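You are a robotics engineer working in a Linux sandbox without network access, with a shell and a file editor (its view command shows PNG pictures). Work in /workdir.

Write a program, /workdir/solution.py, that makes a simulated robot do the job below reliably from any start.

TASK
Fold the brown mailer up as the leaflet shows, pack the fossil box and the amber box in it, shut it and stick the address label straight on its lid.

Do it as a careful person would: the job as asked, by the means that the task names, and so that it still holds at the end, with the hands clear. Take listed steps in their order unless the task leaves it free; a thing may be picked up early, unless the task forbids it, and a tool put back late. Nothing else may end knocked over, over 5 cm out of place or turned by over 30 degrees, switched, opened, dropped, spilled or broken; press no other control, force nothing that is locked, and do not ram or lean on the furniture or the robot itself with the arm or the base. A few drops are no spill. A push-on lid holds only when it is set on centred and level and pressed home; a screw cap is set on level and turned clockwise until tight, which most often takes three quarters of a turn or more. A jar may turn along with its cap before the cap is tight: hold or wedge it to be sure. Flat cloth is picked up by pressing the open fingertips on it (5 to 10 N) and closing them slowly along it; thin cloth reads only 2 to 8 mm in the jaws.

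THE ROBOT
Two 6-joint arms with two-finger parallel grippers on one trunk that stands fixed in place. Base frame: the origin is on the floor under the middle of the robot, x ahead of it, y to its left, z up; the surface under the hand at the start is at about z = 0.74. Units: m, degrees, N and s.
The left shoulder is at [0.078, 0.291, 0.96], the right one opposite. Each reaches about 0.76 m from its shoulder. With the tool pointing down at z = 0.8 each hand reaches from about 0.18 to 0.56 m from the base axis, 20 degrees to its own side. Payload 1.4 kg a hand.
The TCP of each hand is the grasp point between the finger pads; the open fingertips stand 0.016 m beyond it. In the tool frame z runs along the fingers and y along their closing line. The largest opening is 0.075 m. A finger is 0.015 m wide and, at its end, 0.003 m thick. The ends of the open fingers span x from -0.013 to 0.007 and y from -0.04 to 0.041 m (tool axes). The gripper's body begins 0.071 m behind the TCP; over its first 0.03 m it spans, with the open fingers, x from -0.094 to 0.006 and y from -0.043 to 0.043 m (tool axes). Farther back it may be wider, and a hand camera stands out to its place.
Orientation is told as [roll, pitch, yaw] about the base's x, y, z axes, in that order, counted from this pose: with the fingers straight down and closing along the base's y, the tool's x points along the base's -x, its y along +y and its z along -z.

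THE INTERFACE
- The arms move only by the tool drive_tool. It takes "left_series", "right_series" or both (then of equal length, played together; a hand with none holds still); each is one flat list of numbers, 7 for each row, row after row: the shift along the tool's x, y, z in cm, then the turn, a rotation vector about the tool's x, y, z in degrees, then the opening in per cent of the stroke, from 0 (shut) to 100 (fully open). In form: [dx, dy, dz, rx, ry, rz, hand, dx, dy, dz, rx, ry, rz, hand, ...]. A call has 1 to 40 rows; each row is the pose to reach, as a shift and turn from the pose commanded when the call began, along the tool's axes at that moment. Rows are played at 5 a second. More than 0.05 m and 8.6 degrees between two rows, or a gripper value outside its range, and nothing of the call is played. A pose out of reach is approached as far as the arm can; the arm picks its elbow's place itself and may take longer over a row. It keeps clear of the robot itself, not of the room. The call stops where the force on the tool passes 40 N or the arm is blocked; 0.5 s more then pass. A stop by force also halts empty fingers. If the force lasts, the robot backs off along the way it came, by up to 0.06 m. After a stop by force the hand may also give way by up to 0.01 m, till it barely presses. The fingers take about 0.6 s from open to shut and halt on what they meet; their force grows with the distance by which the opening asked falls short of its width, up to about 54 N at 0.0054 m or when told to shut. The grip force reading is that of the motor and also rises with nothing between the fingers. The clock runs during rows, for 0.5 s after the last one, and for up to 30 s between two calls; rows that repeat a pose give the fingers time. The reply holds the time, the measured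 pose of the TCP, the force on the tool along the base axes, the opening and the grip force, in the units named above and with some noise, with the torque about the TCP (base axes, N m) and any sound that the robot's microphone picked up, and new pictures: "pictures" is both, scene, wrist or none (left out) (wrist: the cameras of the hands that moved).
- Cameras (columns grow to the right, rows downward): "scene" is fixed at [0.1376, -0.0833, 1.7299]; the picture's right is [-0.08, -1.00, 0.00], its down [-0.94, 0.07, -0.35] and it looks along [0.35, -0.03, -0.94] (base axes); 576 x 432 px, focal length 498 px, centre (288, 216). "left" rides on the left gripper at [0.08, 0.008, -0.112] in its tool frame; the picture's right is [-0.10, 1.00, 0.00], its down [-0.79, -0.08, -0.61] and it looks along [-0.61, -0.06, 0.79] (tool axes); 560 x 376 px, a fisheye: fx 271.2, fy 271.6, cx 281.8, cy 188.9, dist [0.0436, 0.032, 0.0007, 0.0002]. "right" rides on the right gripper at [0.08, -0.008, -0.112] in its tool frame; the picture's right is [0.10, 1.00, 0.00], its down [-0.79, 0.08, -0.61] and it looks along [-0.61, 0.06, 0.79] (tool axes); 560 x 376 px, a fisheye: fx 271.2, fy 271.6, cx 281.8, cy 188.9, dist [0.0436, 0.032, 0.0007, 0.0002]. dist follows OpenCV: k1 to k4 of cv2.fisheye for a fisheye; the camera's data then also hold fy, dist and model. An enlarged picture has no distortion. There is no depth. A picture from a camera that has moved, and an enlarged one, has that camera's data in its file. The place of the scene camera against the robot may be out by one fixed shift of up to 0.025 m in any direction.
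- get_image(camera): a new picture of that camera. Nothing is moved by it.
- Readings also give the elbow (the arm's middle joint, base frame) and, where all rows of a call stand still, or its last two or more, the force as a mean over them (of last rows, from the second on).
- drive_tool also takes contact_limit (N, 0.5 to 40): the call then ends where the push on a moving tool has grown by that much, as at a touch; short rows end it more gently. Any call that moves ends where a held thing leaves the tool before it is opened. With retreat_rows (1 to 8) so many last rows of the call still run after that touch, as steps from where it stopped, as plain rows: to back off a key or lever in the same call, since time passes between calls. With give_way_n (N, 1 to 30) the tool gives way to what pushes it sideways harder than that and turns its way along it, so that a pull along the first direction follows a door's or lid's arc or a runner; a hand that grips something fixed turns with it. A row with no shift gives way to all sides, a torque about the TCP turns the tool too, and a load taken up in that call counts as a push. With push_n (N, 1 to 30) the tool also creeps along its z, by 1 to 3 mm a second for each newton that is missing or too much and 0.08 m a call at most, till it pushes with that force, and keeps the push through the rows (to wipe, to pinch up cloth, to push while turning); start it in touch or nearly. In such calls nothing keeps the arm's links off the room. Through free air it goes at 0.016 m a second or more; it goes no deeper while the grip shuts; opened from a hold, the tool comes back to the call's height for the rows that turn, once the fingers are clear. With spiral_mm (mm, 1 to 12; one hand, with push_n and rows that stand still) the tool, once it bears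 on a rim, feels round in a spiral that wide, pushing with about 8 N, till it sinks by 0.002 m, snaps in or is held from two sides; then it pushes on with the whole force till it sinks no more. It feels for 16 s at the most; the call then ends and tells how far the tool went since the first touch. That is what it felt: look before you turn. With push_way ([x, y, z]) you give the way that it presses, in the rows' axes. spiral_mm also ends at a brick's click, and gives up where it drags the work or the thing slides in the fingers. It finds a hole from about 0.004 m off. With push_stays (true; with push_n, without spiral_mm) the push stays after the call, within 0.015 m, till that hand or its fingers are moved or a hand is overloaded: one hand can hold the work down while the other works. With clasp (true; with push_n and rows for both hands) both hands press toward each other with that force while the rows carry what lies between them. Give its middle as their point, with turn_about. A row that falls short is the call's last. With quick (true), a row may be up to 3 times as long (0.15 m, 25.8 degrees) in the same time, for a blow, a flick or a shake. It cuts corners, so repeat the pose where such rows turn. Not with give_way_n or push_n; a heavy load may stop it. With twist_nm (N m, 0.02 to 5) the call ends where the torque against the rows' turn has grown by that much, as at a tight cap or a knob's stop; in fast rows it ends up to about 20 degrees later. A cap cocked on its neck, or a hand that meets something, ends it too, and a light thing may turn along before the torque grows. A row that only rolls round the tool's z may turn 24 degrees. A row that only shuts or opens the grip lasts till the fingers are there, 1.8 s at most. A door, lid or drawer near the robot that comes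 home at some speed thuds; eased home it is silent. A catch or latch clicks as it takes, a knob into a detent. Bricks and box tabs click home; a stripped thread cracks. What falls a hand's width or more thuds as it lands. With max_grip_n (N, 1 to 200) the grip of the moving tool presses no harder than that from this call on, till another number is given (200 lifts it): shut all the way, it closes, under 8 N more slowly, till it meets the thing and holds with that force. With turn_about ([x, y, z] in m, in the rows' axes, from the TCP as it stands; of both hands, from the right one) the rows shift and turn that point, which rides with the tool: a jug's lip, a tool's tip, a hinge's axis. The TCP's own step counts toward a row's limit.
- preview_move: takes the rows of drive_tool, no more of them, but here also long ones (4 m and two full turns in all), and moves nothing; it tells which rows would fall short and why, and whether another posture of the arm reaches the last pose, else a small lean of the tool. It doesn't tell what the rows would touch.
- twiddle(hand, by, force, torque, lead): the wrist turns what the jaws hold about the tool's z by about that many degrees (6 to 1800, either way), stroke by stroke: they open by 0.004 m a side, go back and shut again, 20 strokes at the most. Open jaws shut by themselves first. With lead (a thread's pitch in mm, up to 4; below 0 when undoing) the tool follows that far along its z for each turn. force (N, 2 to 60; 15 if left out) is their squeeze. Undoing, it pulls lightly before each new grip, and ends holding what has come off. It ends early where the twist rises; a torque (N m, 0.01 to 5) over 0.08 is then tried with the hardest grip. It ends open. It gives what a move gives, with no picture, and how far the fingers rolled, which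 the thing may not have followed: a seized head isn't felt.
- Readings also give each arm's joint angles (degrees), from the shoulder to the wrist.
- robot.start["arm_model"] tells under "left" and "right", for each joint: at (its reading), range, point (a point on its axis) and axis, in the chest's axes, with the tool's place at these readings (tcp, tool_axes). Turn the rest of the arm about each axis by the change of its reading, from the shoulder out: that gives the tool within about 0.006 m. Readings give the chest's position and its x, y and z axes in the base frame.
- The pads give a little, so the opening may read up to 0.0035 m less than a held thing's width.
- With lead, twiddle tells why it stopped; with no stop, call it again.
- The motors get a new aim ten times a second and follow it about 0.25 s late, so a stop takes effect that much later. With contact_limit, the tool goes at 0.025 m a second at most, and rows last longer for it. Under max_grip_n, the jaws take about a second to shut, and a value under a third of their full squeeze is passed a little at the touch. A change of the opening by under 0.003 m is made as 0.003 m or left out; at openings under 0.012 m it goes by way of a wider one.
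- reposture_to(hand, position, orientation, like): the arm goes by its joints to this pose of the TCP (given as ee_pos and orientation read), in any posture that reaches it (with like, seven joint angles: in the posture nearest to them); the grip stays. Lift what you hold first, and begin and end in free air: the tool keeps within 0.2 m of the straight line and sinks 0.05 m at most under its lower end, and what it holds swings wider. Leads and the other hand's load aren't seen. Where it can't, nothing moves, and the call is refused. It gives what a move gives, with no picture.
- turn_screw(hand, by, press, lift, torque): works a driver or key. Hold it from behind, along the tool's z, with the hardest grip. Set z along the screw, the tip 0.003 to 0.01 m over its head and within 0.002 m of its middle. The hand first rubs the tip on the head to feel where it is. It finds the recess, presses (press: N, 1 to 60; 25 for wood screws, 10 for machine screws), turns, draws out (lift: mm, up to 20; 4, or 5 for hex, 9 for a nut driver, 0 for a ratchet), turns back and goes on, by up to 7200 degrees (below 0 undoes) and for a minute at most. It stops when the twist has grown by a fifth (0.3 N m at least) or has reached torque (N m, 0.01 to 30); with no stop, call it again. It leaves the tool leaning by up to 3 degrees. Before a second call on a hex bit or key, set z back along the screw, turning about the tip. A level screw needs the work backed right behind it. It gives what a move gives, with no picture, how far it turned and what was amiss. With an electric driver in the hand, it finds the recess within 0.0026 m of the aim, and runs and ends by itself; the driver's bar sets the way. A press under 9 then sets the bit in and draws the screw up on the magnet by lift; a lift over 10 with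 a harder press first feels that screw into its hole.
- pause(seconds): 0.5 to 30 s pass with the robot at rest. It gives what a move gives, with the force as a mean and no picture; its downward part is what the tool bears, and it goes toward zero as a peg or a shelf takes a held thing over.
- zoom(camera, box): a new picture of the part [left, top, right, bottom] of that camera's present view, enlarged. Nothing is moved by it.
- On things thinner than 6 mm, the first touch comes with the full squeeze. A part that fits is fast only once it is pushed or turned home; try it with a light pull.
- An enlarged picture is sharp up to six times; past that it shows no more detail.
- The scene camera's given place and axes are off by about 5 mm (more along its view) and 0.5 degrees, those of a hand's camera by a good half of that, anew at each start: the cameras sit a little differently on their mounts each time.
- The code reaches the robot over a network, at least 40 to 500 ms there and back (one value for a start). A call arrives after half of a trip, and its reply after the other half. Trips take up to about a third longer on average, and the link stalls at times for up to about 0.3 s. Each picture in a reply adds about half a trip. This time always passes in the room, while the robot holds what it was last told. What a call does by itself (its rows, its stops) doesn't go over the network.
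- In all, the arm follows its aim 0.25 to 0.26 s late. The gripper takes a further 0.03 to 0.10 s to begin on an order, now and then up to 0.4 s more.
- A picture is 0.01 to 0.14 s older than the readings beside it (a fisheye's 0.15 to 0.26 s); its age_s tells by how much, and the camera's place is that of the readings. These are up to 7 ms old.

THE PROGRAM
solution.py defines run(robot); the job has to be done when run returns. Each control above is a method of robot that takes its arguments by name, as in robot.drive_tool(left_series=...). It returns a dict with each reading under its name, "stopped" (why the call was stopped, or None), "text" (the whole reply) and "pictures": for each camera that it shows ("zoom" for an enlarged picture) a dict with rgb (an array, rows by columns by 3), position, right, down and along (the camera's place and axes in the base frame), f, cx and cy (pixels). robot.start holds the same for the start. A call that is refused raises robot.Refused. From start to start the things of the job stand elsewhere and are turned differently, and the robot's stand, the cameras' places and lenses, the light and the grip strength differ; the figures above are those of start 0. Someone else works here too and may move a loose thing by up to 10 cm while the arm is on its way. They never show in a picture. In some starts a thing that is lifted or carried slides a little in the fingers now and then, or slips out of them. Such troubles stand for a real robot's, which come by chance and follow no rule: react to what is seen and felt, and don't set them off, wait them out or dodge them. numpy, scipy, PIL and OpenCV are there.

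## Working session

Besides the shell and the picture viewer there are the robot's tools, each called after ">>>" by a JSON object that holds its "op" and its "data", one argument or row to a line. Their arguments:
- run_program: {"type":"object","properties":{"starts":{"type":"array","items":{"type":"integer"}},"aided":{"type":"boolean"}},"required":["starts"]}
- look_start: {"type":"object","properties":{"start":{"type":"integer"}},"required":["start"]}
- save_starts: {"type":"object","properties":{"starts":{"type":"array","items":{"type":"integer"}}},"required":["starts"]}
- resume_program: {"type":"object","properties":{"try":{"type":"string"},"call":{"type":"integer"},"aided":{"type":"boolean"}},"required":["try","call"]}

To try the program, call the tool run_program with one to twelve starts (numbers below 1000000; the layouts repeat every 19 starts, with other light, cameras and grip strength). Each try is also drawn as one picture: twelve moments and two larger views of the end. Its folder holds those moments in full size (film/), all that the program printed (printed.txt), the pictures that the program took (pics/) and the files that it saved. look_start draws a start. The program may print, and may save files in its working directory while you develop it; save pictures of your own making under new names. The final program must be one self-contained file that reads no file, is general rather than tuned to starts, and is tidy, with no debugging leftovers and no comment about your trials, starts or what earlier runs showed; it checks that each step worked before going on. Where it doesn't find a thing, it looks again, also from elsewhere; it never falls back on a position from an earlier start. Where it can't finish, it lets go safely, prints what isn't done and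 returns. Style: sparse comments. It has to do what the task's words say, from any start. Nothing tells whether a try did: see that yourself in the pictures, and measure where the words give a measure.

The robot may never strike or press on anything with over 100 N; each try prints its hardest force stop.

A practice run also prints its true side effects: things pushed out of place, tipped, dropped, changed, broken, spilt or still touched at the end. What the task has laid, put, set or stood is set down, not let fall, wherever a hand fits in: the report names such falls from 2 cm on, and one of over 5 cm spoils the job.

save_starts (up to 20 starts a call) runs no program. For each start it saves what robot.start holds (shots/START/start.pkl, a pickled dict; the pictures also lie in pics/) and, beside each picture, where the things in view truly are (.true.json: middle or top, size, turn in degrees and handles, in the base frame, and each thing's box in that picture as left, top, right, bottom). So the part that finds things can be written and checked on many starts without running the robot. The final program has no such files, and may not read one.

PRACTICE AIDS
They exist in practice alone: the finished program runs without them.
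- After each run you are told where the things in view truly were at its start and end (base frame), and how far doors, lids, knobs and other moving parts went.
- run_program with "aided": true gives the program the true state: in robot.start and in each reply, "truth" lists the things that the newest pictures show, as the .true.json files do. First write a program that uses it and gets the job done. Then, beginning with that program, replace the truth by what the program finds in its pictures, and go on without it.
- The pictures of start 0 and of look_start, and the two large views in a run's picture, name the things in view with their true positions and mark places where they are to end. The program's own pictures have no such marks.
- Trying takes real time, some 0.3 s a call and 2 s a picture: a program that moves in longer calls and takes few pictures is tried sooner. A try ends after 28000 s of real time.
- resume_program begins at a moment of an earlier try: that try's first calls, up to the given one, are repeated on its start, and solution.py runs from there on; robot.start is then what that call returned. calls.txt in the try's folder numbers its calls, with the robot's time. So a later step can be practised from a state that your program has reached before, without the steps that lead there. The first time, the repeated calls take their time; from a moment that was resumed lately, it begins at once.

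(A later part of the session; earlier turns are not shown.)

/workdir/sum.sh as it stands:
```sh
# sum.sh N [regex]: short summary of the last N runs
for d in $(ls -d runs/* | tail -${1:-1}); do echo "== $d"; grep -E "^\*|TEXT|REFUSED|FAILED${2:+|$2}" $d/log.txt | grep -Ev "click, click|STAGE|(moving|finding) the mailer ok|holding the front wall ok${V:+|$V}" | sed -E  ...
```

>>> {"op": "run_program", "data": {
  "starts": [1015,1034,1018,1037,1032,1010,1007,1009,1011,1002],
  "aided": true
}}

```text
start 1015: the program ran to its end; ended at 1457 s after 521 calls; force stops 0; side effects: none; picture: runs/104_start1015/film.png
truly, at the start (base frame, m): brown mailer middle [0.336, -0.003, 0.741], turned -83.0 degrees; fossil box middle [0.473, 0.338, 0.753], turned 25.0 degrees; brown mailer inside top [0.34, -0.003, 0.743], turned -83.0 degrees; amber box middle [0.513, 0.251, 0.753], turned 25.0 degrees; address label middle [0.447, -0.294, 0.815], turned -124.0 degrees; brown mailer left wall top middle [0.318, 0.144, 0.741], turned to 0.0 degrees (shut 90.0, open 0.0); brown mailer left outer wall middle [0.322, 0.111, 0.741], turned to -0.0 degrees (shut 90.0, open 0.0); brown mailer left inner wall middle [0.314, 0.176, 0.741], turned to 0.0 degrees (shut 90.0, open 0.0); brown mailer right outer wall middle [0.35, -0.118, 0.741], turned to -0.0 degrees (shut 90.0, open 0.0); brown mailer right front ear middle [0.268, -0.119, 0.741], turned to -0.0 degrees (shut 90.0, open 0.0); brown mailer right wall top middle [0.354, -0.151, 0.741], turned to 0.0 degrees (shut 90.0, open 0.0); brown mailer right inner wall middle [0.358, -0.183, 0.741], turned to 0.0 degrees (shut 90.0, open 0.0); brown mailer left front ear middle [0.242, 0.092, 0.741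], turned to -0.0 degrees (shut 90.0, open 0.0); brown mailer left back ear middle [0.405, 0.112, 0.741], turned to 0.0 degrees (shut 90.0, open 0.0); brown mailer right back ear middle [0.431, -0.099, 0.741], turned to 0.0 degrees (shut 90.0, open 0.0); brown mailer front wall middle [0.254, -0.013, 0.741], turned to 0.0 degrees (shut 90.0, open 0.0)
truly, at the end (base frame, m): address label middle [0.412, 0.007, 0.8], turned -57.0 degrees; label feeder middle [0.484, -0.319, 0.777], turned -124.0 degrees; yellow t-shirt middle [0.606, -0.525, 0.785], its own corners (two of the hem, then the upper outer ends) [[0.604, -0.588, 0.747], [0.601, -0.536, 0.746], [0.702, -0.469, 0.746], [0.523, -0.574, 0.746]], the middle of its top edge [0.63, -0.472, 0.761], 16% lying open
truly, parts that move: brown mailer left wall top turns from 90 (shut) to 0 (open) degrees: 0 at the start, 0 to 98.4 on the way, 81 at the end; brown mailer left outer wall turns from 90 (shut) to 0 (open) degrees: -0 at the start, -0 to 90.5 on the way, 89.6 at the end; brown mailer left inner wall turns from 90 (shut) to 0 (open) degrees: 0 at the start, -3 to 111.8 on the way, 98.2 at the end; brown mailer right outer wall turns from 90 (shut) to 0 (open) degrees: -0 at the start, -0 to 90.4 on the way, 89.6 at the end; brown mailer right front ear turns from 90 (shut) to 0 (open) degrees: -0 at the start, -0 to 143.2 on the way, 89.5 at the end; brown mailer right wall top turns from 90 (shut) to 0 (open) degrees: 0 at the start, -0.1 to 99.3 on the way, 80.7 at the end; brown mailer right inner wall turns from 90 (shut) to 0 (open) degrees: 0 at the start, -3.3 to 111.8 on the way, 98.5 at the end; brown mailer left front ear turns from 90 (shut) to 0 (open) degrees: -0 at the start, -3.5 to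 155.8 on the way, 89.5 at the end

start 1034: the program ran to its end; ended at 1629 s after 496 calls; force stops 0; side effects: none; picture: runs/104_start1034/film.png
truly, at the start (base frame, m): brown mailer middle [0.336, -0.003, 0.741], turned -83.0 degrees; fossil box middle [0.473, 0.338, 0.753], turned 25.0 degrees; brown mailer inside top [0.34, -0.003, 0.743], turned -83.0 degrees; amber box middle [0.513, 0.251, 0.753], turned 25.0 degrees; address label middle [0.447, -0.294, 0.815], turned -124.0 degrees; brown mailer left inner wall middle [0.314, 0.176, 0.741], turned to 0.0 degrees (shut 90.0, open 0.0); brown mailer left wall top middle [0.318, 0.144, 0.741], turned to 0.0 degrees (shut 90.0, open 0.0); brown mailer front wall middle [0.254, -0.013, 0.741], turned to 0.0 degrees (shut 90.0, open 0.0); brown mailer right front ear middle [0.268, -0.119, 0.741], turned to -0.0 degrees (shut 90.0, open 0.0); brown mailer left outer wall middle [0.322, 0.111, 0.741], turned to -0.0 degrees (shut 90.0, open 0.0); brown mailer left back ear middle [0.405, 0.112, 0.741], turned to 0.0 degrees (shut 90.0, open 0.0); brown mailer right outer wall middle [0.35, -0.118, 0.741], turned to -0.0 degrees (shut 90.0, open 0.0); brown mailer right wall top middle [0.354, -0.151, 0.741], turned to 0.0 degrees (shut 90.0, open 0.0); brown mailer left front ear middle [0.242, 0.092, 0.741], turned to -0.0 degrees (shut 90.0, open 0.0); brown mailer left lid wing middle [0.489, 0.112, 0.741], turned to 0.0 degrees (shut 90.0, open 0.0); brown mailer right inner wall middle [0.358, -0.183, 0.741], turned to 0.0 degrees (shut 90.0, open 0.0)
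truly, at the end (base frame, m): brown mailer middle [0.401, 0.02, 0.741], turned -61.0 degrees; address label middle [0.415, 0.004, 0.8], turned -61.0 degrees; label feeder middle [0.484, -0.319, 0.777], turned -124.0 degrees; yellow t-shirt middle [0.606, -0.525, 0.785], its own corners (two of the hem, then the upper outer ends) [[0.604, -0.588, 0.747], [0.601, -0.536, 0.746], [0.702, -0.469, 0.746], [0.523, -0.574, 0.746]], the middle of its top edge [0.63, -0.472, 0.761], 16% lying open
truly, parts that move: brown mailer left inner wall turns from 90 (shut) to 0 (open) degrees: 0 at the start, -2.6 to 112.6 on the way, 98.3 at the end; brown mailer left wall top turns from 90 (shut) to 0 (open) degrees: 0 at the start, 0 to 98.3 on the way, 80.9 at the end; brown mailer front wall turns from 90 (shut) to 0 (open) degrees: 0 at the start, 0 to 95.2 on the way, 89.4 at the end; brown mailer right front ear turns from 90 (shut) to 0 (open) degrees: -0 at the start, -0 to 143.1 on the way, 89.5 at the end; brown mailer left outer wall turns from 90 (shut) to 0 (open) degrees: -0 at the start, -0 to 90.6 on the way, 89.6 at the end; brown mailer left back ear turns from 90 (shut) to 0 (open) degrees: 0 at the start, -21.3 to 152.3 on the way, 89.5 at the end; brown mailer right outer wall turns from 90 (shut) to 0 (open) degrees: -0 at the start, -0 to 90.4 on the way, 89.6 at the end; brown mailer right wall top turns from 90 (shut) to 0 (open) degrees: 0 at the start, -0.2 to 99 on the way, 81.9 at the end

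start 1018: the program ran to its end; ended at 1415 s after 469 calls; force stops 1, the hardest at 40 N; side effects: none; picture: runs/104_start1018/film.png
truly, at the start (base frame, m): brown mailer middle [0.329, -0.05, 0.741], turned -71.0 degrees; fossil box middle [0.481, 0.287, 0.753], turned 1.0 degrees; brown mailer inside top [0.333, -0.048, 0.743], turned -71.0 degrees; amber box middle [0.483, 0.191, 0.753], turned 1.0 degrees; address label middle [0.415, -0.375, 0.815], turned -83.0 degrees; brown mailer right front ear middle [0.285, -0.176, 0.741], turned to -0.0 degrees (shut 90.0, open 0.0); brown mailer right outer wall middle [0.366, -0.159, 0.741], turned to -0.0 degrees (shut 90.0, open 0.0); brown mailer front wall middle [0.25, -0.076, 0.741], turned to 0.0 degrees (shut 90.0, open 0.0); brown mailer right wall top middle [0.376, -0.19, 0.741], turned to 0.0 degrees (shut 90.0, open 0.0); brown mailer right inner wall middle [0.387, -0.221, 0.741], turned to 0.0 degrees (shut 90.0, open 0.0); brown mailer right back ear middle [0.441, -0.124, 0.741], turned to 0.0 degrees (shut 90.0, open 0.0); brown mailer back wall middle [0.408, -0.023, 0.741], turned to -0.0 degrees (shut 90.0, open 0.0); brown mailer left front ear middle [0.217, 0.025, 0.741], turned to -0.0 degrees (shut 90.0, open 0.0); brown mailer left outer wall middle [0.292, 0.06, 0.741], turned to -0.0 degrees (shut 90.0, open 0.0); brown mailer right lid wing middle [0.517, -0.088, 0.741], turned to 0.0 degrees (shut 90.0, open 0.0); brown mailer left back ear middle [0.373, 0.077, 0.741], turned to 0.0 degrees (shut 90.0, open 0.0)
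truly, at the end (base frame, m): brown mailer middle [0.396, 0.017, 0.741], turned -60.0 degrees; address label middle [0.413, 0.001, 0.8], turned -60.0 degrees; label feeder middle [0.46, -0.37, 0.777], turned -84.0 degrees; yellow t-shirt middle [0.606, -0.575, 0.785], its own corners (two of the hem, then the upper outer ends) [[0.604, -0.638, 0.747], [0.601, -0.586, 0.746], [0.702, -0.519, 0.746], [0.523, -0.624, 0.746]], the middle of its top edge [0.63, -0.522, 0.761], 16% lying open
truly, parts that move: brown mailer right front ear turns from 90 (shut) to 0 (open) degrees: -0 at the start, -0 to 151.5 on the way, 89.6 at the end; brown mailer right outer wall turns from 90 (shut) to 0 (open) degrees: -0 at the start, -0 to 90.6 on the way, 89.6 at the end; brown mailer front wall turns from 90 (shut) to 0 (open) degrees: 0 at the start, 0 to 94.1 on the way, 89.4 at the end; brown mailer right wall top turns from 90 (shut) to 0 (open) degrees: 0 at the start, -0.2 to 99 on the way, 80.9 at the end; brown mailer right inner wall turns from 90 (shut) to 0 (open) degrees: 0 at the start, -1.5 to 113.3 on the way, 98.3 at the end; brown mailer right back ear turns from 90 (shut) to 0 (open) degrees: 0 at the start, -22.9 to 164.5 on the way, 89.5 at the end; brown mailer back wall turns from 90 (shut) to 0 (open) degrees: -0 at the start, -0 to 146 on the way, 91.1 at the end; brown mailer left front ear turns from 90 (shut) to 0 (open) degrees: -0 at the start, -2.3 to 147.8 on the way, 89.5 at the end

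start 1037: the program ran to its end; ended at 1384 s after 469 calls; force stops 0; side effects: none; picture: runs/104_start1037/film.png
truly, at the start (base frame, m): brown mailer middle [0.329, -0.05, 0.741], turned -71.0 degrees; fossil box middle [0.481, 0.287, 0.753], turned 1.0 degrees; brown mailer inside top [0.333, -0.048, 0.743], turned -71.0 degrees; amber box middle [0.483, 0.191, 0.753], turned 1.0 degrees; address label middle [0.415, -0.375, 0.815], turned -83.0 degrees; brown mailer right front ear middle [0.285, -0.176, 0.741], turned to -0.0 degrees (shut 90.0, open 0.0); brown mailer right outer wall middle [0.366, -0.159, 0.741], turned to -0.0 degrees (shut 90.0, open 0.0); brown mailer right wall top middle [0.376, -0.19, 0.741], turned to 0.0 degrees (shut 90.0, open 0.0); brown mailer front wall middle [0.25, -0.076, 0.741], turned to 0.0 degrees (shut 90.0, open 0.0); brown mailer right inner wall middle [0.387, -0.221, 0.741], turned to 0.0 degrees (shut 90.0, open 0.0); brown mailer right back ear middle [0.441, -0.124, 0.741], turned to 0.0 degrees (shut 90.0, open 0.0); brown mailer back wall middle [0.408, -0.023, 0.741], turned to -0.0 degrees (shut 90.0, open 0.0); brown mailer left front ear middle [0.217, 0.025, 0.741], turned to -0.0 degrees (shut 90.0, open 0.0); brown mailer left outer wall middle [0.292, 0.06, 0.741], turned to -0.0 degrees (shut 90.0, open 0.0); brown mailer right lid wing middle [0.517, -0.088, 0.741], turned to 0.0 degrees (shut 90.0, open 0.0); label feeder middle [0.46, -0.37, 0.777], turned -83.0 degrees
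truly, at the end (base frame, m): brown mailer middle [0.398, 0.018, 0.741], turned -61.0 degrees; address label middle [0.416, 0.003, 0.8], turned -61.0 degrees; label feeder middle [0.46, -0.37, 0.777], turned -83.0 degrees; yellow t-shirt middle [0.606, -0.575, 0.785], its own corners (two of the hem, then the upper outer ends) [[0.604, -0.638, 0.747], [0.601, -0.586, 0.746], [0.702, -0.519, 0.746], [0.523, -0.624, 0.746]], the middle of its top edge [0.63, -0.522, 0.761], 16% lying open
truly, parts that move: brown mailer right front ear turns from 90 (shut) to 0 (open) degrees: -0 at the start, -0 to 144.6 on the way, 89.5 at the end; brown mailer right outer wall turns from 90 (shut) to 0 (open) degrees: -0 at the start, -0 to 90.4 on the way, 89.6 at the end; brown mailer right wall top turns from 90 (shut) to 0 (open) degrees: 0 at the start, -0.2 to 99.5 on the way, 81.9 at the end; brown mailer front wall turns from 90 (shut) to 0 (open) degrees: 0 at the start, 0 to 95.2 on the way, 89.3 at the end; brown mailer right inner wall turns from 90 (shut) to 0 (open) degrees: 0 at the start, -4.3 to 113.3 on the way, 97.3 at the end; brown mailer right back ear turns from 90 (shut) to 0 (open) degrees: 0 at the start, -26 to 137.2 on the way, 89.5 at the end; brown mailer back wall turns from 90 (shut) to 0 (open) degrees: -0 at the start, -0 to 147.1 on the way, 91.1 at the end; brown mailer left front ear turns from 90 (shut) to 0 (open) degrees: -0 at the start, -2.1 to 148.8 on the way, 89.5 at the end

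start 1032: the program ran to its end; ended at 1465 s after 493 calls; force stops 0; side effects: none; picture: runs/104_start1032/film.png
truly, at the start (base frame, m): brown mailer middle [0.313, 0.094, 0.741], turned -62.0 degrees; fossil box middle [0.307, 0.371, 0.753], turned 81.0 degrees; brown mailer inside top [0.316, 0.096, 0.743], turned -62.0 degrees; amber box middle [0.402, 0.355, 0.753], turned 81.0 degrees; address label middle [0.344, -0.268, 0.815], turned -69.0 degrees; brown mailer right front ear middle [0.291, -0.038, 0.741], turned to -0.0 degrees (shut 90.0, open 0.0); brown mailer left inner wall middle [0.227, 0.253, 0.741], turned to 0.0 degrees (shut 90.0, open 0.0); brown mailer front wall middle [0.239, 0.055, 0.741], turned to 0.0 degrees (shut 90.0, open 0.0); brown mailer left wall top middle [0.242, 0.225, 0.741], turned to 0.0 degrees (shut 90.0, open 0.0); brown mailer right outer wall middle [0.367, -0.008, 0.741], turned to -0.0 degrees (shut 90.0, open 0.0); brown mailer left outer wall middle [0.258, 0.196, 0.741], turned to -0.0 degrees (shut 90.0, open 0.0); brown mailer left back ear middle [0.335, 0.226, 0.741], turned to 0.0 degrees (shut 90.0, open 0.0); swap tray middle [0.354, 0.363, 0.746], turned 81.0 degrees; brown mailer right wall top middle [0.383, -0.037, 0.741], turned to 0.0 degrees (shut 90.0, open 0.0); brown mailer right inner wall middle [0.398, -0.065, 0.741], turned to 0.0 degrees (shut 90.0, open 0.0); brown mailer left lid wing middle [0.413, 0.257, 0.741], turned to 0.0 degrees (shut 90.0, open 0.0)
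truly, at the end (base frame, m): brown mailer middle [0.414, 0.053, 0.741], turned -61.0 degrees; address label middle [0.43, 0.039, 0.8], turned -61.0 degrees; swap tray middle [0.353, 0.364, 0.746], turned 80.0 degrees; label feeder middle [0.386, -0.252, 0.777], turned -69.0 degrees; yellow t-shirt middle [0.556, -0.475, 0.785], its own corners (two of the hem, then the upper outer ends) [[0.554, -0.538, 0.747], [0.551, -0.486, 0.746], [0.652, -0.419, 0.746], [0.473, -0.524, 0.746]], the middle of its top edge [0.58, -0.422, 0.761], 16% lying open; washing trug middle [0.56, -0.477, 0.775], turned -90.0 degrees
truly, parts that move: brown mailer right front ear turns from 90 (shut) to 0 (open) degrees: -0 at the start, -1.4 to 146.1 on the way, 89.5 at the end; brown mailer left inner wall turns from 90 (shut) to 0 (open) degrees: 0 at the start, -3.9 to 113 on the way, 97.1 at the end; brown mailer front wall turns from 90 (shut) to 0 (open) degrees: 0 at the start, 0 to 98.2 on the way, 89.4 at the end; brown mailer left wall top turns from 90 (shut) to 0 (open) degrees: 0 at the start, -0.2 to 99.1 on the way, 82.1 at the end; brown mailer right outer wall turns from 90 (shut) to 0 (open) degrees: -0 at the start, -0 to 90.4 on the way, 89.6 at the end; brown mailer left outer wall turns from 90 (shut) to 0 (open) degrees: -0 at the start, -0.1 to 90.6 on the way, 89.6 at the end; brown mailer left back ear turns from 90 (shut) to 0 (open) degrees: 0 at the start, -22.1 to 162.8 on the way, 89.5 at the end; brown mailer right wall top turns from 90 (shut) to 0 (open) degrees: 0 at the start, 0 to 99.1 on the way, 81.3 at the end

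start 1010: the program ran to its end; ended at 1423 s after 455 calls; force stops 0; side effects: none; picture: runs/104_start1010/film.png
truly, at the start (base frame, m): brown mailer middle [0.395, -0.011, 0.741], turned -62.0 degrees; fossil box middle [0.474, 0.287, 0.753], turned 103.0 degrees; brown mailer inside top [0.399, -0.009, 0.743], turned -62.0 degrees; amber box middle [0.568, 0.308, 0.753], turned 103.0 degrees; address label middle [0.524, -0.32, 0.815], turned -125.0 degrees; brown mailer left inner wall middle [0.311, 0.149, 0.741], turned to 0.0 degrees (shut 90.0, open 0.0); brown mailer left wall top middle [0.326, 0.12, 0.741], turned to 0.0 degrees (shut 90.0, open 0.0); brown mailer left outer wall middle [0.341, 0.091, 0.741], turned to -0.0 degrees (shut 90.0, open 0.0); brown mailer right front ear middle [0.372, -0.143, 0.741], turned to -0.0 degrees (shut 90.0, open 0.0); brown mailer front wall middle [0.322, -0.05, 0.741], turned to 0.0 degrees (shut 90.0, open 0.0); brown mailer left front ear middle [0.273, 0.044, 0.741], turned to -0.0 degrees (shut 90.0, open 0.0); brown mailer left back ear middle [0.418, 0.121, 0.741], turned to 0.0 degrees (shut 90.0, open 0.0); brown mailer right outer wall middle [0.449, -0.113, 0.741], turned to -0.0 degrees (shut 90.0, open 0.0); brown mailer right wall top middle [0.464, -0.142, 0.741], turned to 0.0 degrees (shut 90.0, open 0.0); brown mailer right inner wall middle [0.48, -0.171, 0.741], turned to 0.0 degrees (shut 90.0, open 0.0); brown mailer left lid wing middle [0.497, 0.151, 0.741], turned to 0.0 degrees (shut 90.0, open 0.0)
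truly, at the end (base frame, m): brown mailer middle [0.405, 0.039, 0.741], turned -61.0 degrees; address label middle [0.423, 0.028, 0.8], turned -61.0 degrees
truly, parts that move: brown mailer left inner wall turns from 90 (shut) to 0 (open) degrees: 0 at the start, -3.3 to 113 on the way, 97.2 at the end; brown mailer left wall top turns from 90 (shut) to 0 (open) degrees: 0 at the start, 0 to 98.9 on the way, 82 at the end; brown mailer left outer wall turns from 90 (shut) to 0 (open) degrees: -0 at the start, -0 to 90.4 on the way, 89.6 at the end; brown mailer right front ear turns from 90 (shut) to 0 (open) degrees: -0 at the start, -0 to 150.7 on the way, 89.6 at the end; brown mailer front wall turns from 90 (shut) to 0 (open) degrees: 0 at the start, 0 to 94 on the way, 89.4 at the end; brown mailer left front ear turns from 90 (shut) to 0 (open) degrees: -0 at the start, -1.8 to 148.7 on the way, 89.5 at the end; brown mailer left back ear turns from 90 (shut) to 0 (open) degrees: 0 at the start, -20.9 to 151.3 on the way, 89.5 at the end; brown mailer right outer wall turns from 90 (shut) to 0 (open) degrees: -0 at the start, -0 to 90.6 on the way, 89.6 at the end

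start 1007: the program ran to its end; ended at 1651 s after 531 calls; force stops 0; side effects: none; picture: runs/104_start1007/film.png
truly, at the start (base frame, m): brown mailer middle [0.432, -0.033, 0.741], turned -110.0 degrees; fossil box middle [0.532, 0.252, 0.753], turned -103.0 degrees; brown mailer inside top [0.436, -0.034, 0.743], turned -110.0 degrees; amber box middle [0.438, 0.273, 0.753], turned -103.0 degrees; address label middle [0.471, -0.367, 0.815], turned -55.0 degrees; brown mailer right front ear middle [0.319, -0.105, 0.741], turned to -0.0 degrees (shut 90.0, open 0.0); brown mailer right wall top middle [0.383, -0.172, 0.741], turned to 0.0 degrees (shut 90.0, open 0.0); brown mailer right outer wall middle [0.394, -0.141, 0.741], turned to -0.0 degrees (shut 90.0, open 0.0); brown mailer right inner wall middle [0.372, -0.203, 0.741], turned to 0.0 degrees (shut 90.0, open 0.0); brown mailer left front ear middle [0.39, 0.095, 0.741], turned to -0.0 degrees (shut 90.0, open 0.0); brown mailer front wall middle [0.354, -0.005, 0.741], turned to 0.0 degrees (shut 90.0, open 0.0); swap tray middle [0.485, 0.262, 0.746], turned -103.0 degrees; brown mailer left inner wall middle [0.493, 0.138, 0.741], turned to 0.0 degrees (shut 90.0, open 0.0); brown mailer left wall top middle [0.482, 0.107, 0.741], turned to 0.0 degrees (shut 90.0, open 0.0); brown mailer right back ear middle [0.474, -0.16, 0.741], turned to 0.0 degrees (shut 90.0, open 0.0); brown mailer left outer wall middle [0.471, 0.076, 0.741], turned to -0.0 degrees (shut 90.0, open 0.0)
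truly, at the end (base frame, m): brown mailer middle [0.388, -0.006, 0.741], turned -61.0 degrees; address label middle [0.403, -0.018, 0.8], turned -61.0 degrees; label feeder middle [0.508, -0.341, 0.777], turned -55.0 degrees
truly, parts that move: brown mailer right front ear turns from 90 (shut) to 0 (open) degrees: -0 at the start, -0 to 149.8 on the way, 89.5 at the end; brown mailer right wall top turns from 90 (shut) to 0 (open) degrees: 0 at the start, 0 to 99.2 on the way, 81 at the end; brown mailer right outer wall turns from 90 (shut) to 0 (open) degrees: -0 at the start, -0 to 90.5 on the way, 89.6 at the end; brown mailer right inner wall turns from 90 (shut) to 0 (open) degrees: 0 at the start, -2.6 to 113.7 on the way, 98.2 at the end; brown mailer left front ear turns from 90 (shut) to 0 (open) degrees: -0 at the start, -1.9 to 151.2 on the way, 89.5 at the end; brown mailer front wall turns from 90 (shut) to 0 (open) degrees: 0 at the start, 0 to 96 on the way, 89.4 at the end; brown mailer left inner wall turns from 90 (shut) to 0 (open) degrees: 0 at the start, -4.4 to 111.9 on the way, 97.9 at the end; brown mailer left wall top turns from 90 (shut) to 0 (open) degrees: 0 at the start, -0.2 to 98.9 on the way, 81.3 at the end

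start 1009: the program ran to its end; ended at 1597 s after 549 calls; force stops 0; side effects: none; picture: runs/104_start1009/film.png
truly, at the start (base frame, m): brown mailer middle [0.372, 0.057, 0.741], turned -115.0 degrees; fossil box middle [0.441, 0.336, 0.753], turned -99.0 degrees; brown mailer inside top [0.376, 0.055, 0.743], turned -115.0 degrees; amber box middle [0.346, 0.351, 0.753], turned -99.0 degrees; address label middle [0.432, -0.24, 0.815], turned -81.0 degrees; brown mailer right wall top middle [0.31, -0.078, 0.741], turned to 0.0 degrees (shut 90.0, open 0.0); brown mailer right front ear middle [0.253, -0.005, 0.741], turned to -0.0 degrees (shut 90.0, open 0.0); brown mailer right inner wall middle [0.296, -0.107, 0.741], turned to 0.0 degrees (shut 90.0, open 0.0); brown mailer right outer wall middle [0.324, -0.048, 0.741], turned to -0.0 degrees (shut 90.0, open 0.0); brown mailer left front ear middle [0.342, 0.187, 0.741], turned to -0.0 degrees (shut 90.0, open 0.0); brown mailer right back ear middle [0.402, -0.074, 0.741], turned to 0.0 degrees (shut 90.0, open 0.0); swap tray middle [0.394, 0.343, 0.746], turned -99.0 degrees; brown mailer front wall middle [0.297, 0.092, 0.741], turned to 0.0 degrees (shut 90.0, open 0.0); brown mailer left wall top middle [0.435, 0.191, 0.741], turned to 0.0 degrees (shut 90.0, open 0.0); brown mailer left inner wall middle [0.448, 0.22, 0.741], turned to 0.0 degrees (shut 90.0, open 0.0); brown mailer left outer wall middle [0.421, 0.161, 0.741], turned to -0.0 degrees (shut 90.0, open 0.0)
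truly, at the end (base frame, m): brown mailer middle [0.415, 0.071, 0.741], turned -60.0 degrees; address label middle [0.427, 0.055, 0.8], turned -60.0 degrees; swap tray middle [0.394, 0.343, 0.746], turned -99.0 degrees
truly, parts that move: brown mailer right wall top turns from 90 (shut) to 0 (open) degrees: 0 at the start, -0.2 to 99.3 on the way, 82.2 at the end; brown mailer right front ear turns from 90 (shut) to 0 (open) degrees: -0 at the start, -0 to 144.8 on the way, 89.5 at the end; brown mailer right inner wall turns from 90 (shut) to 0 (open) degrees: 0 at the start, -5.2 to 113.3 on the way, 97 at the end; brown mailer right outer wall turns from 90 (shut) to 0 (open) degrees: -0 at the start, -0 to 90.4 on the way, 89.6 at the end; brown mailer left front ear turns from 90 (shut) to 0 (open) degrees: -0 at the start, -2.2 to 149.6 on the way, 89.5 at the end; brown mailer right back ear turns from 90 (shut) to 0 (open) degrees: 0 at the start, -25.3 to 153 on the way, 89.5 at the end; brown mailer front wall turns from 90 (shut) to 0 (open) degrees: 0 at the start, 0 to 97 on the way, 89.3 at the end; brown mailer left wall top turns from 90 (shut) to 0 (open) degrees: 0 at the start, 0 to 99 on the way, 80.7 at the end
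shutting the lid: [465. 128. 963.] is out of reach for the left arm

start 1011: the program ran to its end; ended at 1681 s after 559 calls; force stops 0; side effects: none; picture: runs/104_start1011/film.png
truly, at the start (base frame, m): brown mailer middle [0.25, 0.08, 0.741], turned -114.0 degrees; fossil box middle [0.328, 0.365, 0.753], turned 96.0 degrees; brown mailer inside top [0.254, 0.078, 0.743], turned -114.0 degrees; amber box middle [0.423, 0.376, 0.753], turned 96.0 degrees; address label middle [0.345, -0.302, 0.815], turned -98.0 degrees; brown mailer right back ear middle [0.281, -0.051, 0.741], turned to 0.0 degrees (shut 90.0, open 0.0); brown mailer right outer wall middle [0.203, -0.026, 0.741], turned to -0.0 degrees (shut 90.0, open 0.0); brown mailer right wall top middle [0.189, -0.056, 0.741], turned to 0.0 degrees (shut 90.0, open 0.0); brown mailer right lid wing middle [0.362, -0.076, 0.741], turned to 0.0 degrees (shut 90.0, open 0.0); brown mailer back wall middle [0.326, 0.045, 0.741], turned to -0.0 degrees (shut 90.0, open 0.0); brown mailer right inner wall middle [0.176, -0.085, 0.741], turned to 0.0 degrees (shut 90.0, open 0.0); brown mailer lid middle [0.401, 0.012, 0.741], turned to -0.0 degrees (shut 90.0, open 0.0); brown mailer right front ear middle [0.132, 0.017, 0.741], turned to -0.0 degrees (shut 90.0, open 0.0); brown mailer front wall middle [0.174, 0.114, 0.741], turned to 0.0 degrees (shut 90.0, open 0.0); brown mailer left inner wall middle [0.324, 0.244, 0.741], turned to 0.0 degrees (shut 90.0, open 0.0); brown mailer tuck flap middle [0.472, -0.02, 0.741], turned to -0.0 degrees (shut 90.0, open 0.0)
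truly, at the end (base frame, m): brown mailer middle [0.407, 0.021, 0.741], turned -61.0 degrees; address label middle [0.424, 0.005, 0.8], turned -61.0 degrees; swap tray middle [0.375, 0.37, 0.746], turned 96.0 degrees; label feeder middle [0.39, -0.308, 0.777], turned -98.0 degrees; yellow t-shirt middle [0.556, -0.475, 0.785], its own corners (two of the hem, then the upper outer ends) [[0.554, -0.538, 0.747], [0.551, -0.486, 0.746], [0.652, -0.419, 0.746], [0.473, -0.524, 0.746]], the middle of its top edge [0.58, -0.422, 0.761], 16% lying open; washing trug middle [0.56, -0.477, 0.775], turned -90.0 degrees
truly, parts that move: brown mailer right back ear turns from 90 (shut) to 0 (open) degrees: 0 at the start, -23.9 to 152.7 on the way, 89.5 at the end; brown mailer right outer wall turns from 90 (shut) to 0 (open) degrees: -0 at the start, -0 to 90.5 on the way, 89.6 at the end; brown mailer right wall top turns from 90 (shut) to 0 (open) degrees: 0 at the start, 0 to 98.9 on the way, 82.1 at the end; brown mailer right lid wing turns from 90 (shut) to 0 (open) degrees: 0 at the start, -0.2 to 153.7 on the way, 91.8 at the end; brown mailer back wall turns from 90 (shut) to 0 (open) degrees: -0 at the start, -0 to 146.4 on the way, 91.1 at the end; brown mailer right inner wall turns from 90 (shut) to 0 (open) degrees: 0 at the start, -3.6 to 112.3 on the way, 97.1 at the end; brown mailer lid turns from 90 (shut) to 0 (open) degrees: -0 at the start, -7.5 to 91.5 on the way, 91.5 at the end; brown mailer right front ear turns from 90 (shut) to 0 (open) degrees: -0 at the start, -2.1 to 148.3 on the way, 89.5 at the end

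start 1002: the program ran to its end; ended at 1505 s after 523 calls; force stops 0; side effects: none; picture: runs/104_start1002/film.png
truly, at the start (base frame, m): brown mailer middle [0.35, -0.08, 0.741], turned -81.0 degrees; fossil box middle [0.437, 0.269, 0.753], turned -97.0 degrees; brown mailer inside top [0.354, -0.08, 0.743], turned -81.0 degrees; amber box middle [0.341, 0.281, 0.753], turned -97.0 degrees; address label middle [0.481, -0.313, 0.815], turned -114.0 degrees; brown mailer front wall middle [0.268, -0.093, 0.741], turned to 0.0 degrees (shut 90.0, open 0.0); brown mailer left inner wall middle [0.321, 0.098, 0.741], turned to 0.0 degrees (shut 90.0, open 0.0); brown mailer left wall top middle [0.327, 0.066, 0.741], turned to 0.0 degrees (shut 90.0, open 0.0); brown mailer right front ear middle [0.286, -0.198, 0.741], turned to -0.0 degrees (shut 90.0, open 0.0); brown mailer right outer wall middle [0.368, -0.194, 0.741], turned to -0.0 degrees (shut 90.0, open 0.0); brown mailer left outer wall middle [0.332, 0.034, 0.741], turned to -0.0 degrees (shut 90.0, open 0.0); brown mailer back wall middle [0.433, -0.067, 0.741], turned to -0.0 degrees (shut 90.0, open 0.0); brown mailer left front ear middle [0.252, 0.012, 0.741], turned to -0.0 degrees (shut 90.0, open 0.0); brown mailer right wall top middle [0.373, -0.227, 0.741], turned to 0.0 degrees (shut 90.0, open 0.0); brown mailer left back ear middle [0.414, 0.038, 0.741], turned to 0.0 degrees (shut 90.0, open 0.0); brown mailer right back ear middle [0.448, -0.172, 0.741], turned to 0.0 degrees (shut 90.0, open 0.0)
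truly, at the end (base frame, m): brown mailer middle [0.399, 0.009, 0.741], turned -61.0 degrees; address label middle [0.414, -0.003, 0.8], turned -59.0 degrees; swap tray middle [0.389, 0.275, 0.746], turned -97.0 degrees
truly, parts that move: brown mailer front wall turns from 90 (shut) to 0 (open) degrees: 0 at the start, 0 to 97.6 on the way, 89.4 at the end; brown mailer left inner wall turns from 90 (shut) to 0 (open) degrees: 0 at the start, -2.8 to 111.4 on the way, 97.6 at the end; brown mailer left wall top turns from 90 (shut) to 0 (open) degrees: 0 at the start, 0 to 99 on the way, 81.6 at the end; brown mailer right front ear turns from 90 (shut) to 0 (open) degrees: -0 at the start, -0 to 154 on the way, 89.5 at the end; brown mailer right outer wall turns from 90 (shut) to 0 (open) degrees: -0 at the start, -0 to 90.4 on the way, 89.6 at the end; brown mailer left outer wall turns from 90 (shut) to 0 (open) degrees: -0 at the start, -0 to 90.5 on the way, 89.6 at the end; brown mailer back wall turns from 90 (shut) to 0 (open) degrees: -0 at the start, -0 to 146.3 on the way, 91.1 at the end; brown mailer left front ear turns from 90 (shut) to 0 (open) degrees: -0 at the start, -2.1 to 149.5 on the way, 89.5 at the end
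```

```bash
cd /workdir
V=" ok " W=150 bash sum.sh 10 | cut -c1-150
```

```text
== runs/104_start1002
* SPOIL True
 TEXT ['stopped in row 8 (right hand): the held thing left the tool; ']
* 450 shutting the lid NOT OK [403 17 31] lid=56 tuck=88 wingL=95 wingR=95
* SKEW 20
 L 493 scene FAILED 37/0.23 address label [ 484 -305 -23] err [ 61.5 -308.7 -54.3] 
* ALL DONE 522 1504.9
* truth 
== runs/104_start1007
* SPOIL True
 TEXT ['stopped in row 8 (left hand): the held thing left the tool; ']
* 458 shutting the lid NOT OK [389 -6 29] lid=56 tuck=88 wingL=92 wingR=98
* SKEW 20
* ALL DONE 530 1650.0
* truth 
== runs/104_start1009
* SPOIL True
 TEXT ['stopped in row 8 (left hand): the held thing left the tool; ']
 TEXT ['stopped in row 8 (right hand): the held thing left the tool; ']
* 401 folding the right wing NOT OK [422 28 -13] wingR=63
* 413 folding the right wing NOT OK [422 27 -13] wingR=66
* TROUBLE 478 shutting the lid : [465 128 963] is out of reach for the left arm ['step', 'shut', 'move', 'go']
* SKEW 20
 L 519 scene FAILED 37/0.27 address label [ 425 -241 8] err [ -12.6 -302.1 -21.7] 
* ALL DONE 548 1597.1
* truth 
== runs/104_start1010
* SPOIL False
 TEXT ['stopped in row 8 (left hand): the held thing left the tool; ']
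 TEXT ['stopped in row 8 (right hand): the held thing left the tool; ']
* SKEW 20
* ALL DONE 454 1423.0
* truth 
== runs/104_start1011
* SPOIL True
 TEXT ['stopped in row 8 (right hand): the held thing left the tool; ']
 TEXT ['stopped in row 8 (left hand): the held thing left the tool; ']
* 486 shutting the lid NOT OK [400 15 29] lid=57 tuck=88 wingL=94 wingR=94
* SKEW 20
 L 529 scene FAILED 4/0.03 address label [ 327 -307 -9] err [-107.2 -315.8 -39.3] 
* ALL DONE 558 1680.9
* truth 
== runs/104_start1015
* SPOIL False
 TEXT ['stopped in row 8 (left hand): the held thing left the tool; ']
 TEXT ['stopped in row 8 (right hand): the held thing left the tool; ']
* SKEW 20
 L 493 scene FAILED 39/0.27 address label [ 431 -298 -35] err [ 11.8 -310.3 -68.3] 
* ALL DONE 520 1456.4
* truth 
== runs/104_start1018
* SPOIL False
 TEXT ['stopped in row 3 (right hand): the force on the tool passed its limit at 40 N ; ']
* SKEW 0
* ALL DONE 468 1415.0
* truth 
== runs/104_start1032
* SPOIL False
 TEXT ['stopped in row 8 (right hand): the held thing left the tool; ']
* SKEW 0
 L 463 scene FAILED 8/0.05 address label [ 337 -267 20] err [-106.4 -308.5 -9.5] 
* ALL DONE 492 1464.4
* truth 
== runs/104_start1034
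* SPOIL False
 TEXT ['stopped in row 8 (left hand): the held thing left the tool; ']
 TEXT ['stopped in row 8 (right hand): the held thing left the tool; ']
* SKEW 20
 L 468 scene FAILED 11/0.11 address label [ 433 -298 -35] err [ 6.8 -304.5 -65.1] 
* ALL DONE 495 1628.3
* truth 
== runs/104_start1037
* SPOIL False
 TEXT ['stopped in row 8 (left hand): the held thing left the tool; ']
* SKEW 0
* ALL DONE 468 1383.9
* truth 
```

```bash
cd /workdir; for s in 1018 1037 1015 1034; do echo "== $s"; grep -E "^ +[0-9]+ (lead_in|shut)<|shutting the lid" runs/104_start$s/log.txt | sed -E 's/  +/ /g;s/\. / /g;s/\.\]/]/g;s/<[a-z_]+//' | cut -c1-150 | tail -9 ; done
```

```text
== 1018
 412 lead_in l [ 45 25 232] err [ 0.1 -3.4 3.3] F [ 0 0.3 -0.7] w 66.5 wingR=96 tuck=41 wingL=93
 414 lead_in l [ 44 25 200] err [-0.2 -2.2 -0.2] F [0 0.5 0.3] w 66.5 tuck=41 wingR=96 wingL=93
 415 lead_in l [ 4 25 147] err [1.6 0.2 3.6] F [ 0.4 -0.6 -6.1] w 55.9 tuck=112 lid=12 wingR=96 wingL=93
 416 lead_in l [ 25 25 136] err [-1.5 0.3 1.2] F [-0.6 -0.1 -4.9] w 38.6 tuck=121 lid=10 wingL=93 wingR=96
 417 lead_in l [-25 25 78] err [-2.5 0.5 -0.8] F [ 0.9 -0.4 -3 ] w 38.6 wingR=96 tuck=122 lid=69 wingL=93
 418 shut l [-14 25 65] err [ 5 1.5 -0.7] F [-1.2 0.1 -5.1] w 64.4 wingR=96 lid=91 tuck=88 wingL=93
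 419 shut l [-14 25 65] err [ 5 1.7 -0.3] F [ -1.2 -0 -13.4] w 64.4 wingR=96 lid=91 tuck=88 wingL=93
 421 shut l [-14 25 205] err [ 4.5 -2.2 5 ] F [-0.7 -0.2 -1.1] w 64.2 wingR=96 lid=91 tuck=88 wingL=93
* 427 shutting the lid ok [400 15 29] lid=101 tuck=88 wingL=92 wingR=98
== 1037
 412 lead_in l [ 43 25 231] err [ 0.6 -0.1 -0.1] F [-0.1 0 0 ] w 66.0 wingR=94 tuck=40 wingL=93
 414 lead_in l [ 42 25 200] err [-0.1 0.4 1.3] F [ 0 -0.2 -0.5] w 66.0 tuck=40 wingR=94 wingL=93
 415 lead_in l [ 4 25 146] err [ 1.1 -0.2 -0.7] F [ 0.7 0.1 -4.4] w 56.4 tuck=116 lid=12 wingR=94 wingL=93
 416 lead_in l [ 25 25 136] err [-1.4 0.2 -1.1] F [-0.5 0.2 -4.1] w 38.7 tuck=122 lid=9 wingL=93 wingR=94
 417 lead_in l [-25 25 78] err [-1.3 1.3 -2.9] F [-0.1 0.2 -1.6] w 38.7 wingR=94 tuck=123 lid=69 wingL=93
 418 shut l [-14 25 65] err [ 4.5 2.3 -2.5] F [-1.1 0.3 -4.5] w 67.0 wingR=94 lid=91 tuck=88 wingL=93
 419 shut l [-14 25 65] err [ 4.8 2.7 -2.1] F [ -1.1 0.1 -12.8] w 67.0 wingR=94 lid=91 tuck=88 wingL=93
 421 shut l [-14 25 205] err [4.2 0.8 1.3] F [-0.6 -0.3 -0.3] w 67.0 wingR=94 lid=91 tuck=88 wingL=93
* 427 shutting the lid ok [401 17 29] lid=93 tuck=88 wingL=94 wingR=96
== 1015
 469 lead_in l [ 41 25 200] err [ 0.5 -1.6 3.4] F [-0.1 -0.1 -1 ] w 66.3 tuck=39 wingR=96 wingL=95
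 470 lead_in l [ 3 25 146] err [ 2 -1.1 3.4] F [ 0.4 -0.3 -5.8] w 57.8 tuck=112 lid=12 wingR=96 wingL=95
 471 lead_in l [ 24 25 135] err [ 2.3 0.7 -1.2] F [-1.1 -0.1 -4.2] w 38.8 tuck=126 lid=6 wingL=95 wingR=96
 472 lead_in l [-25 25 78] err [4.4 1 5 ] F [-0.1 -0.9 -4.3] w 38.8 wingR=96 tuck=131 lid=59 wingL=95
 473 lead_in l [-25 25 78] err [ 1.1 1.1 -0.3] F [-0.4 -0 -4.1] w 38.8 wingR=96 tuck=128 lid=66 wingL=95
 474 shut l [-14 25 65] err [5.6 2.3 1.3] F [-1 -0.6 -6.5] w 64.6 wingR=96 lid=88 tuck=91 wingL=95
 475 shut l [-14 25 65] err [ 4.9 2.6 -1.5] F [ -1.3 0.1 -12.9] w 64.3 wingR=96 lid=91 tuck=88 wingL=95
 477 shut l [-14 25 205] err [ 2.9 -1.2 2.3] F [-0.6 -0 -0.4] w 64.3 wingR=96 lid=91 tuck=88 wingL=95
* 481 shutting the lid ok [396 16 31] lid=93 tuck=88 wingL=97 wingR=98
== 1034
 443 lead_in l [ 41 25 231] err [ 0.3 -0.9 0.8] F [-0 0.1 -0.2] w 65.9 wingR=95 tuck=41 wingL=95
 445 lead_in l [ 40 25 199] err [0.5 0.3 0.1] F [-0.1 -0.1 -0.1] w 65.9 tuck=41 wingR=95 wingL=95
 446 lead_in l [ 3 25 146] err [ 2 -0.2 0.8] F [ 0.6 -0.2 -5 ] w 56.2 tuck=114 lid=12 wingR=95 wingL=95
 447 lead_in l [ 24 25 136] err [-0.6 -0.4 0.7] F [-0.7 0 -4.7] w 38.5 tuck=120 lid=10 wingL=95 wingR=95
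 448 lead_in l [-25 25 78] err [-1.3 0.2 -0.2] F [ 0.5 -0.3 -2.9] w 38.9 wingR=95 tuck=119 lid=68 wingL=95
 449 shut l [-14 25 65] err [ 4.3 2 -2.2] F [-1.3 0.4 -4.4] w 64.4 wingR=95 lid=91 tuck=88 wingL=95
 450 shut l [-14 25 65] err [ 4.4 2.6 -2.3] F [ -1 0.2 -12.6] w 67.3 wingR=95 tuck=88 lid=92 wingL=95
 452 shut l [-14 25 205] err [ 4.1 -0.5 2.2] F [-0.5 -0.2 -0.5] w 67.3 wingR=95 lid=92 tuck=88 wingL=95
* 456 shutting the lid ok [398 15 29] lid=91 tuck=88 wingL=94 wingR=95
```

```bash
cd /workdir; for s in 1009 1002; do echo "== $s"; awk '/STAGE 8/{k=1} /STAGE 9/{k=0} k' runs/104_start$s/log.txt | grep -Ev "press_down|lift_off|bear" | sed -E 's/  +/ /g;s/\. / /g;s/\.\]/]/g;s/<[a-z_]+//' | cut -c1-135 | tail -n +14 | head -34 ; done
```

```text
== 1009
 479 withdraw l [ -3 25 187] err [-3.7 -2.5 1.8] F [ 0.8 0.2 -0.6] w 66.3
 480 withdraw l [ -6 42 253] err [-0.2 0.1 1.4] F [ 0.1 -0.2 -0.6] w 66.3
 L 482 scene 144/0.40 [417 73 29] err [-0.7 -1.6 -0.3] lid=24(23) tuck=72(57) wingL=93(93) wingR=97(98)
 483 let_go r [-27 -83 65] err [3 3.7 3.2] F [-0.6 -0.9 -0.1] w 36.0
 484 let_go r [ -27 -113 132] err [-1.7 1.9 -1.3] F [ 0.1 -0.5 0.4] w 36.0
 L 486 scene 154/0.45 [418 71 30] err [-0.2 -0.8 -0.9] lid=22 tuck=72 wingL=92 wingR=97
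 L 488 right 221/0.48 [418 71 30] err [-0.4 -0.7 -0.8] tip [-0 -0.8 0.9] lid=22(19) tuck=72(57) wingL=92(93) wingR=97(98)
 492 lead_in l [-20 25 200] err [-0.2 0.6 0.7] F [ 0 -0.2 -0.4] w 66.3 wingR=98 tuck=57 lid=19 wingL=93
 L 493 left 95/0.59 [418 71 30] err [-0.2 -1 -0.8] tip [0.3 0.2 1.6] lid=20(19) tuck=72(57) wingL=92(93) wingR=97(98)
 494 lead_in l [-16 25 170] err [-1.8 0.5 1.3] F [ 0.3 -0.3 -0.7] w 66.3 tuck=58 wingR=98 lid=21 wingL=93
 495 lead_in l [-20 25 126] err [-6.3 0.4 -0 ] F [ 2.1 0.3 -2.5] w 55.4 wingR=98 tuck=105 lid=34 wingL=93
 496 lead_in l [ 2 25 122] err [-5.8 0.3 -5 ] F [ 0.7 1 -1.6] w 38.3 wingR=94 tuck=120 lid=38 wingL=93
 497 lead_in l [-25 25 78] err [-4.2 0.6 -4.2] F [ 0.5 0.4 -1.5] w 38.6 wingR=94 tuck=115 lid=73 wingL=93
 498 shut l [-14 25 65] err [ 3.5 3.9 -1.3] F [-0.7 -0.4 -5.6] w 67.0 wingR=94 tuck=88 lid=92 wingL=93
 499 shut l [-14 25 65] err [ 3.2 3.8 -1.3] F [ -0.6 -0.4 -13.7] w 67.0 wingR=94 tuck=88 lid=92 wingL=93
 501 shut l [-14 25 205] err [3.8 1.1 1.1] F [-0.5 -0.3 -0.3] w 67.0 wingR=94 lid=92 tuck=88 wingL=93
 L 505 scene 168/0.46 [418 71 29] err [ 1 -2.2 -0.5] lid=93 tuck=88 wingL=92 wingR=97
 L 507 scene 167/0.46 [418 70 29] err [ 0.8 -2.6 -0.6] lid=93 tuck=88 wingL=92 wingR=97
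* 507 shutting the lid ok [418 71 29] lid=93 tuck=88 wingL=92 wingR=97
== 1002
 438 shut l [ 64 25 142] err [-0.6 1 -1.3] F [ 0.1 -0.1 0.3] w 0.0 wingR=94 lid=12 tuck=74 wingL=94
 439 shut l [-22 25 67] err [-3.6 -0.2 3.2] F [ 0.4 -0.7 -9.9] w 0.0 lid=86 wingR=94 wingL=94 tuck=51
 441 shut l [-22 25 197] err [-0.2 -1.4 0.9] F [ 0.1 0.2 -0.1] w 0.0 wingR=94 lid=53 tuck=58 wingL=94
 L 445 scene 181/0.42 [403 17 31] err [3.1 7.1 1.5] lid=56 tuck=88 wingL=95 wingR=95
 L 447 scene 177/0.41 [400 16 31] err [0.3 5.9 1.5] lid=55 tuck=88 wingL=95 wingR=95
 L 448 scene 162/0.37 [397 14 30] err [-3 4.1 1.4] lid=52 tuck=73 wingL=95 wingR=95
 L 450 scene 180/0.41 [400 16 30] err [-0.3 5.6 1.5] lid=54 tuck=73 wingL=95 wingR=95
* 450 shutting the lid NOT OK [403 17 31] lid=56 tuck=88 wingL=95 wingR=95
 L 451 scene 175/0.41 [402 16 31] err [1.7 6.5 1.5] lid=55 tuck=72 wingL=95 wingR=95
 L 453 right 194/0.55 [400 17 30] err [0.2 6.8 1.4] tip [-0 -1 0.9] lid=55(53) tuck=58(58) wingL=95(94) wingR=95(94)
 457 reopen l [-98 25 154] err [-0.9 -0.8 1.1] F [ 0.3 -0.1 -0.5] w 75.0 wingR=94 tuck=58 lid=53 wingL=94
 L 458 left 114/1.08 [400 17 30] err [-0.3 7.1 1.4] tip [ 1 0.2 -2.1] lid=55(53) tuck=58(58) wingL=95(94) wingR=95(94)
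 459 reopen l [-89 25 94] err [-2.1 -0.6 -1.1] F [0.3 0.2 0.4] w 75.0 wingR=94 tuck=58 lid=53 wingL=94
 460 reopen l [ -5 25 175] err [ 8.2 -3.1 4.8] F [-0 0.7 0.9] w 75.0 tuck=52 wingR=94 lid=7 wingL=94
 462 reopen l [-90 25 172] err [-0.1 -0.7 0.7] F [ 0.1 0 -0.2] w 75.0 wingR=94 tuck=58 lid=23 wingL=94
 L 463 left 91/0.50 [400 17 30] err [-0.3 7 1.5] tip [-1.4 -1.3 1.5] lid=21(23) tuck=64(58) wingL=96(94) wingR=95(94)
 L 465 scene 194/0.49 [400 17 30] err [-0.1 7 1.4] lid=22(23) tuck=64(58) wingL=96(94) wingR=95(94)
 466 lead_in l [-17 25 205] err [ 0.7 -1.4 2.4] F [-0 -0.1 -0.7] w 65.5 wingR=94 tuck=58 lid=23 wingL=94
 L 467 left 64/0.40 [400 17 30] err [0.5 6.8 1.4] tip [-3.3 0.7 1.1] lid=24(23) tuck=64(58) wingL=96(94) wingR=95(94) topR=82(85)
 468 lead_in l [-22 25 169] err [0.3 0.3 1.6] F [ 0 -0.3 -0.7] w 65.5 tuck=58 wingR=94 lid=23 wingL=94
 469 lead_in l [-25 25 120] err [ 0.1 1 -4.3] F [ 2 0.5 -1.4] w 56.0 wingR=94 lid=39 tuck=119 wingL=94
 470 lead_in l [ -2 25 118] err [-3.4 1.4 -4.9] F [ 0.3 0.7 -1.5] w 38.4 wingR=94 tuck=123 lid=41 wingL=94
 471 lead_in l [-25 25 78] err [-2.1 1.6 -4.1] F [-0.1 0.4 -1.2] w 38.4 wingR=94 tuck=121 lid=74 wingL=94
 472 shut l [-14 25 65] err [ 3.9 2.8 -0.6] F [-0.9 -0.3 -5.7] w 64.5 wingR=94 lid=91 tuck=88 wingL=94
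 473 shut l [-14 25 65] err [ 4 2.1 -0.3] F [ -0.9 -0.2 -13.7] w 64.4 wingR=94 lid=91 tuck=88 wingL=94
 475 shut l [-14 25 205] err [5.2 0.1 0.8] F [-1.1 0 0.2] w 64.4 wingR=94 lid=91 tuck=88 wingL=94
 L 479 scene 157/0.37 [400 17 30] err [-0 6.6 1.4] lid=94 tuck=88 wingL=96 wingR=95
 L 481 scene 181/0.42 [398 16 30] err [-1.7 6.2 1.3] lid=94 tuck=88 wingL=96 wingR=95
* 481 shutting the lid ok [398 16 30] lid=94 tuck=88 wingL=96 wingR=95
```

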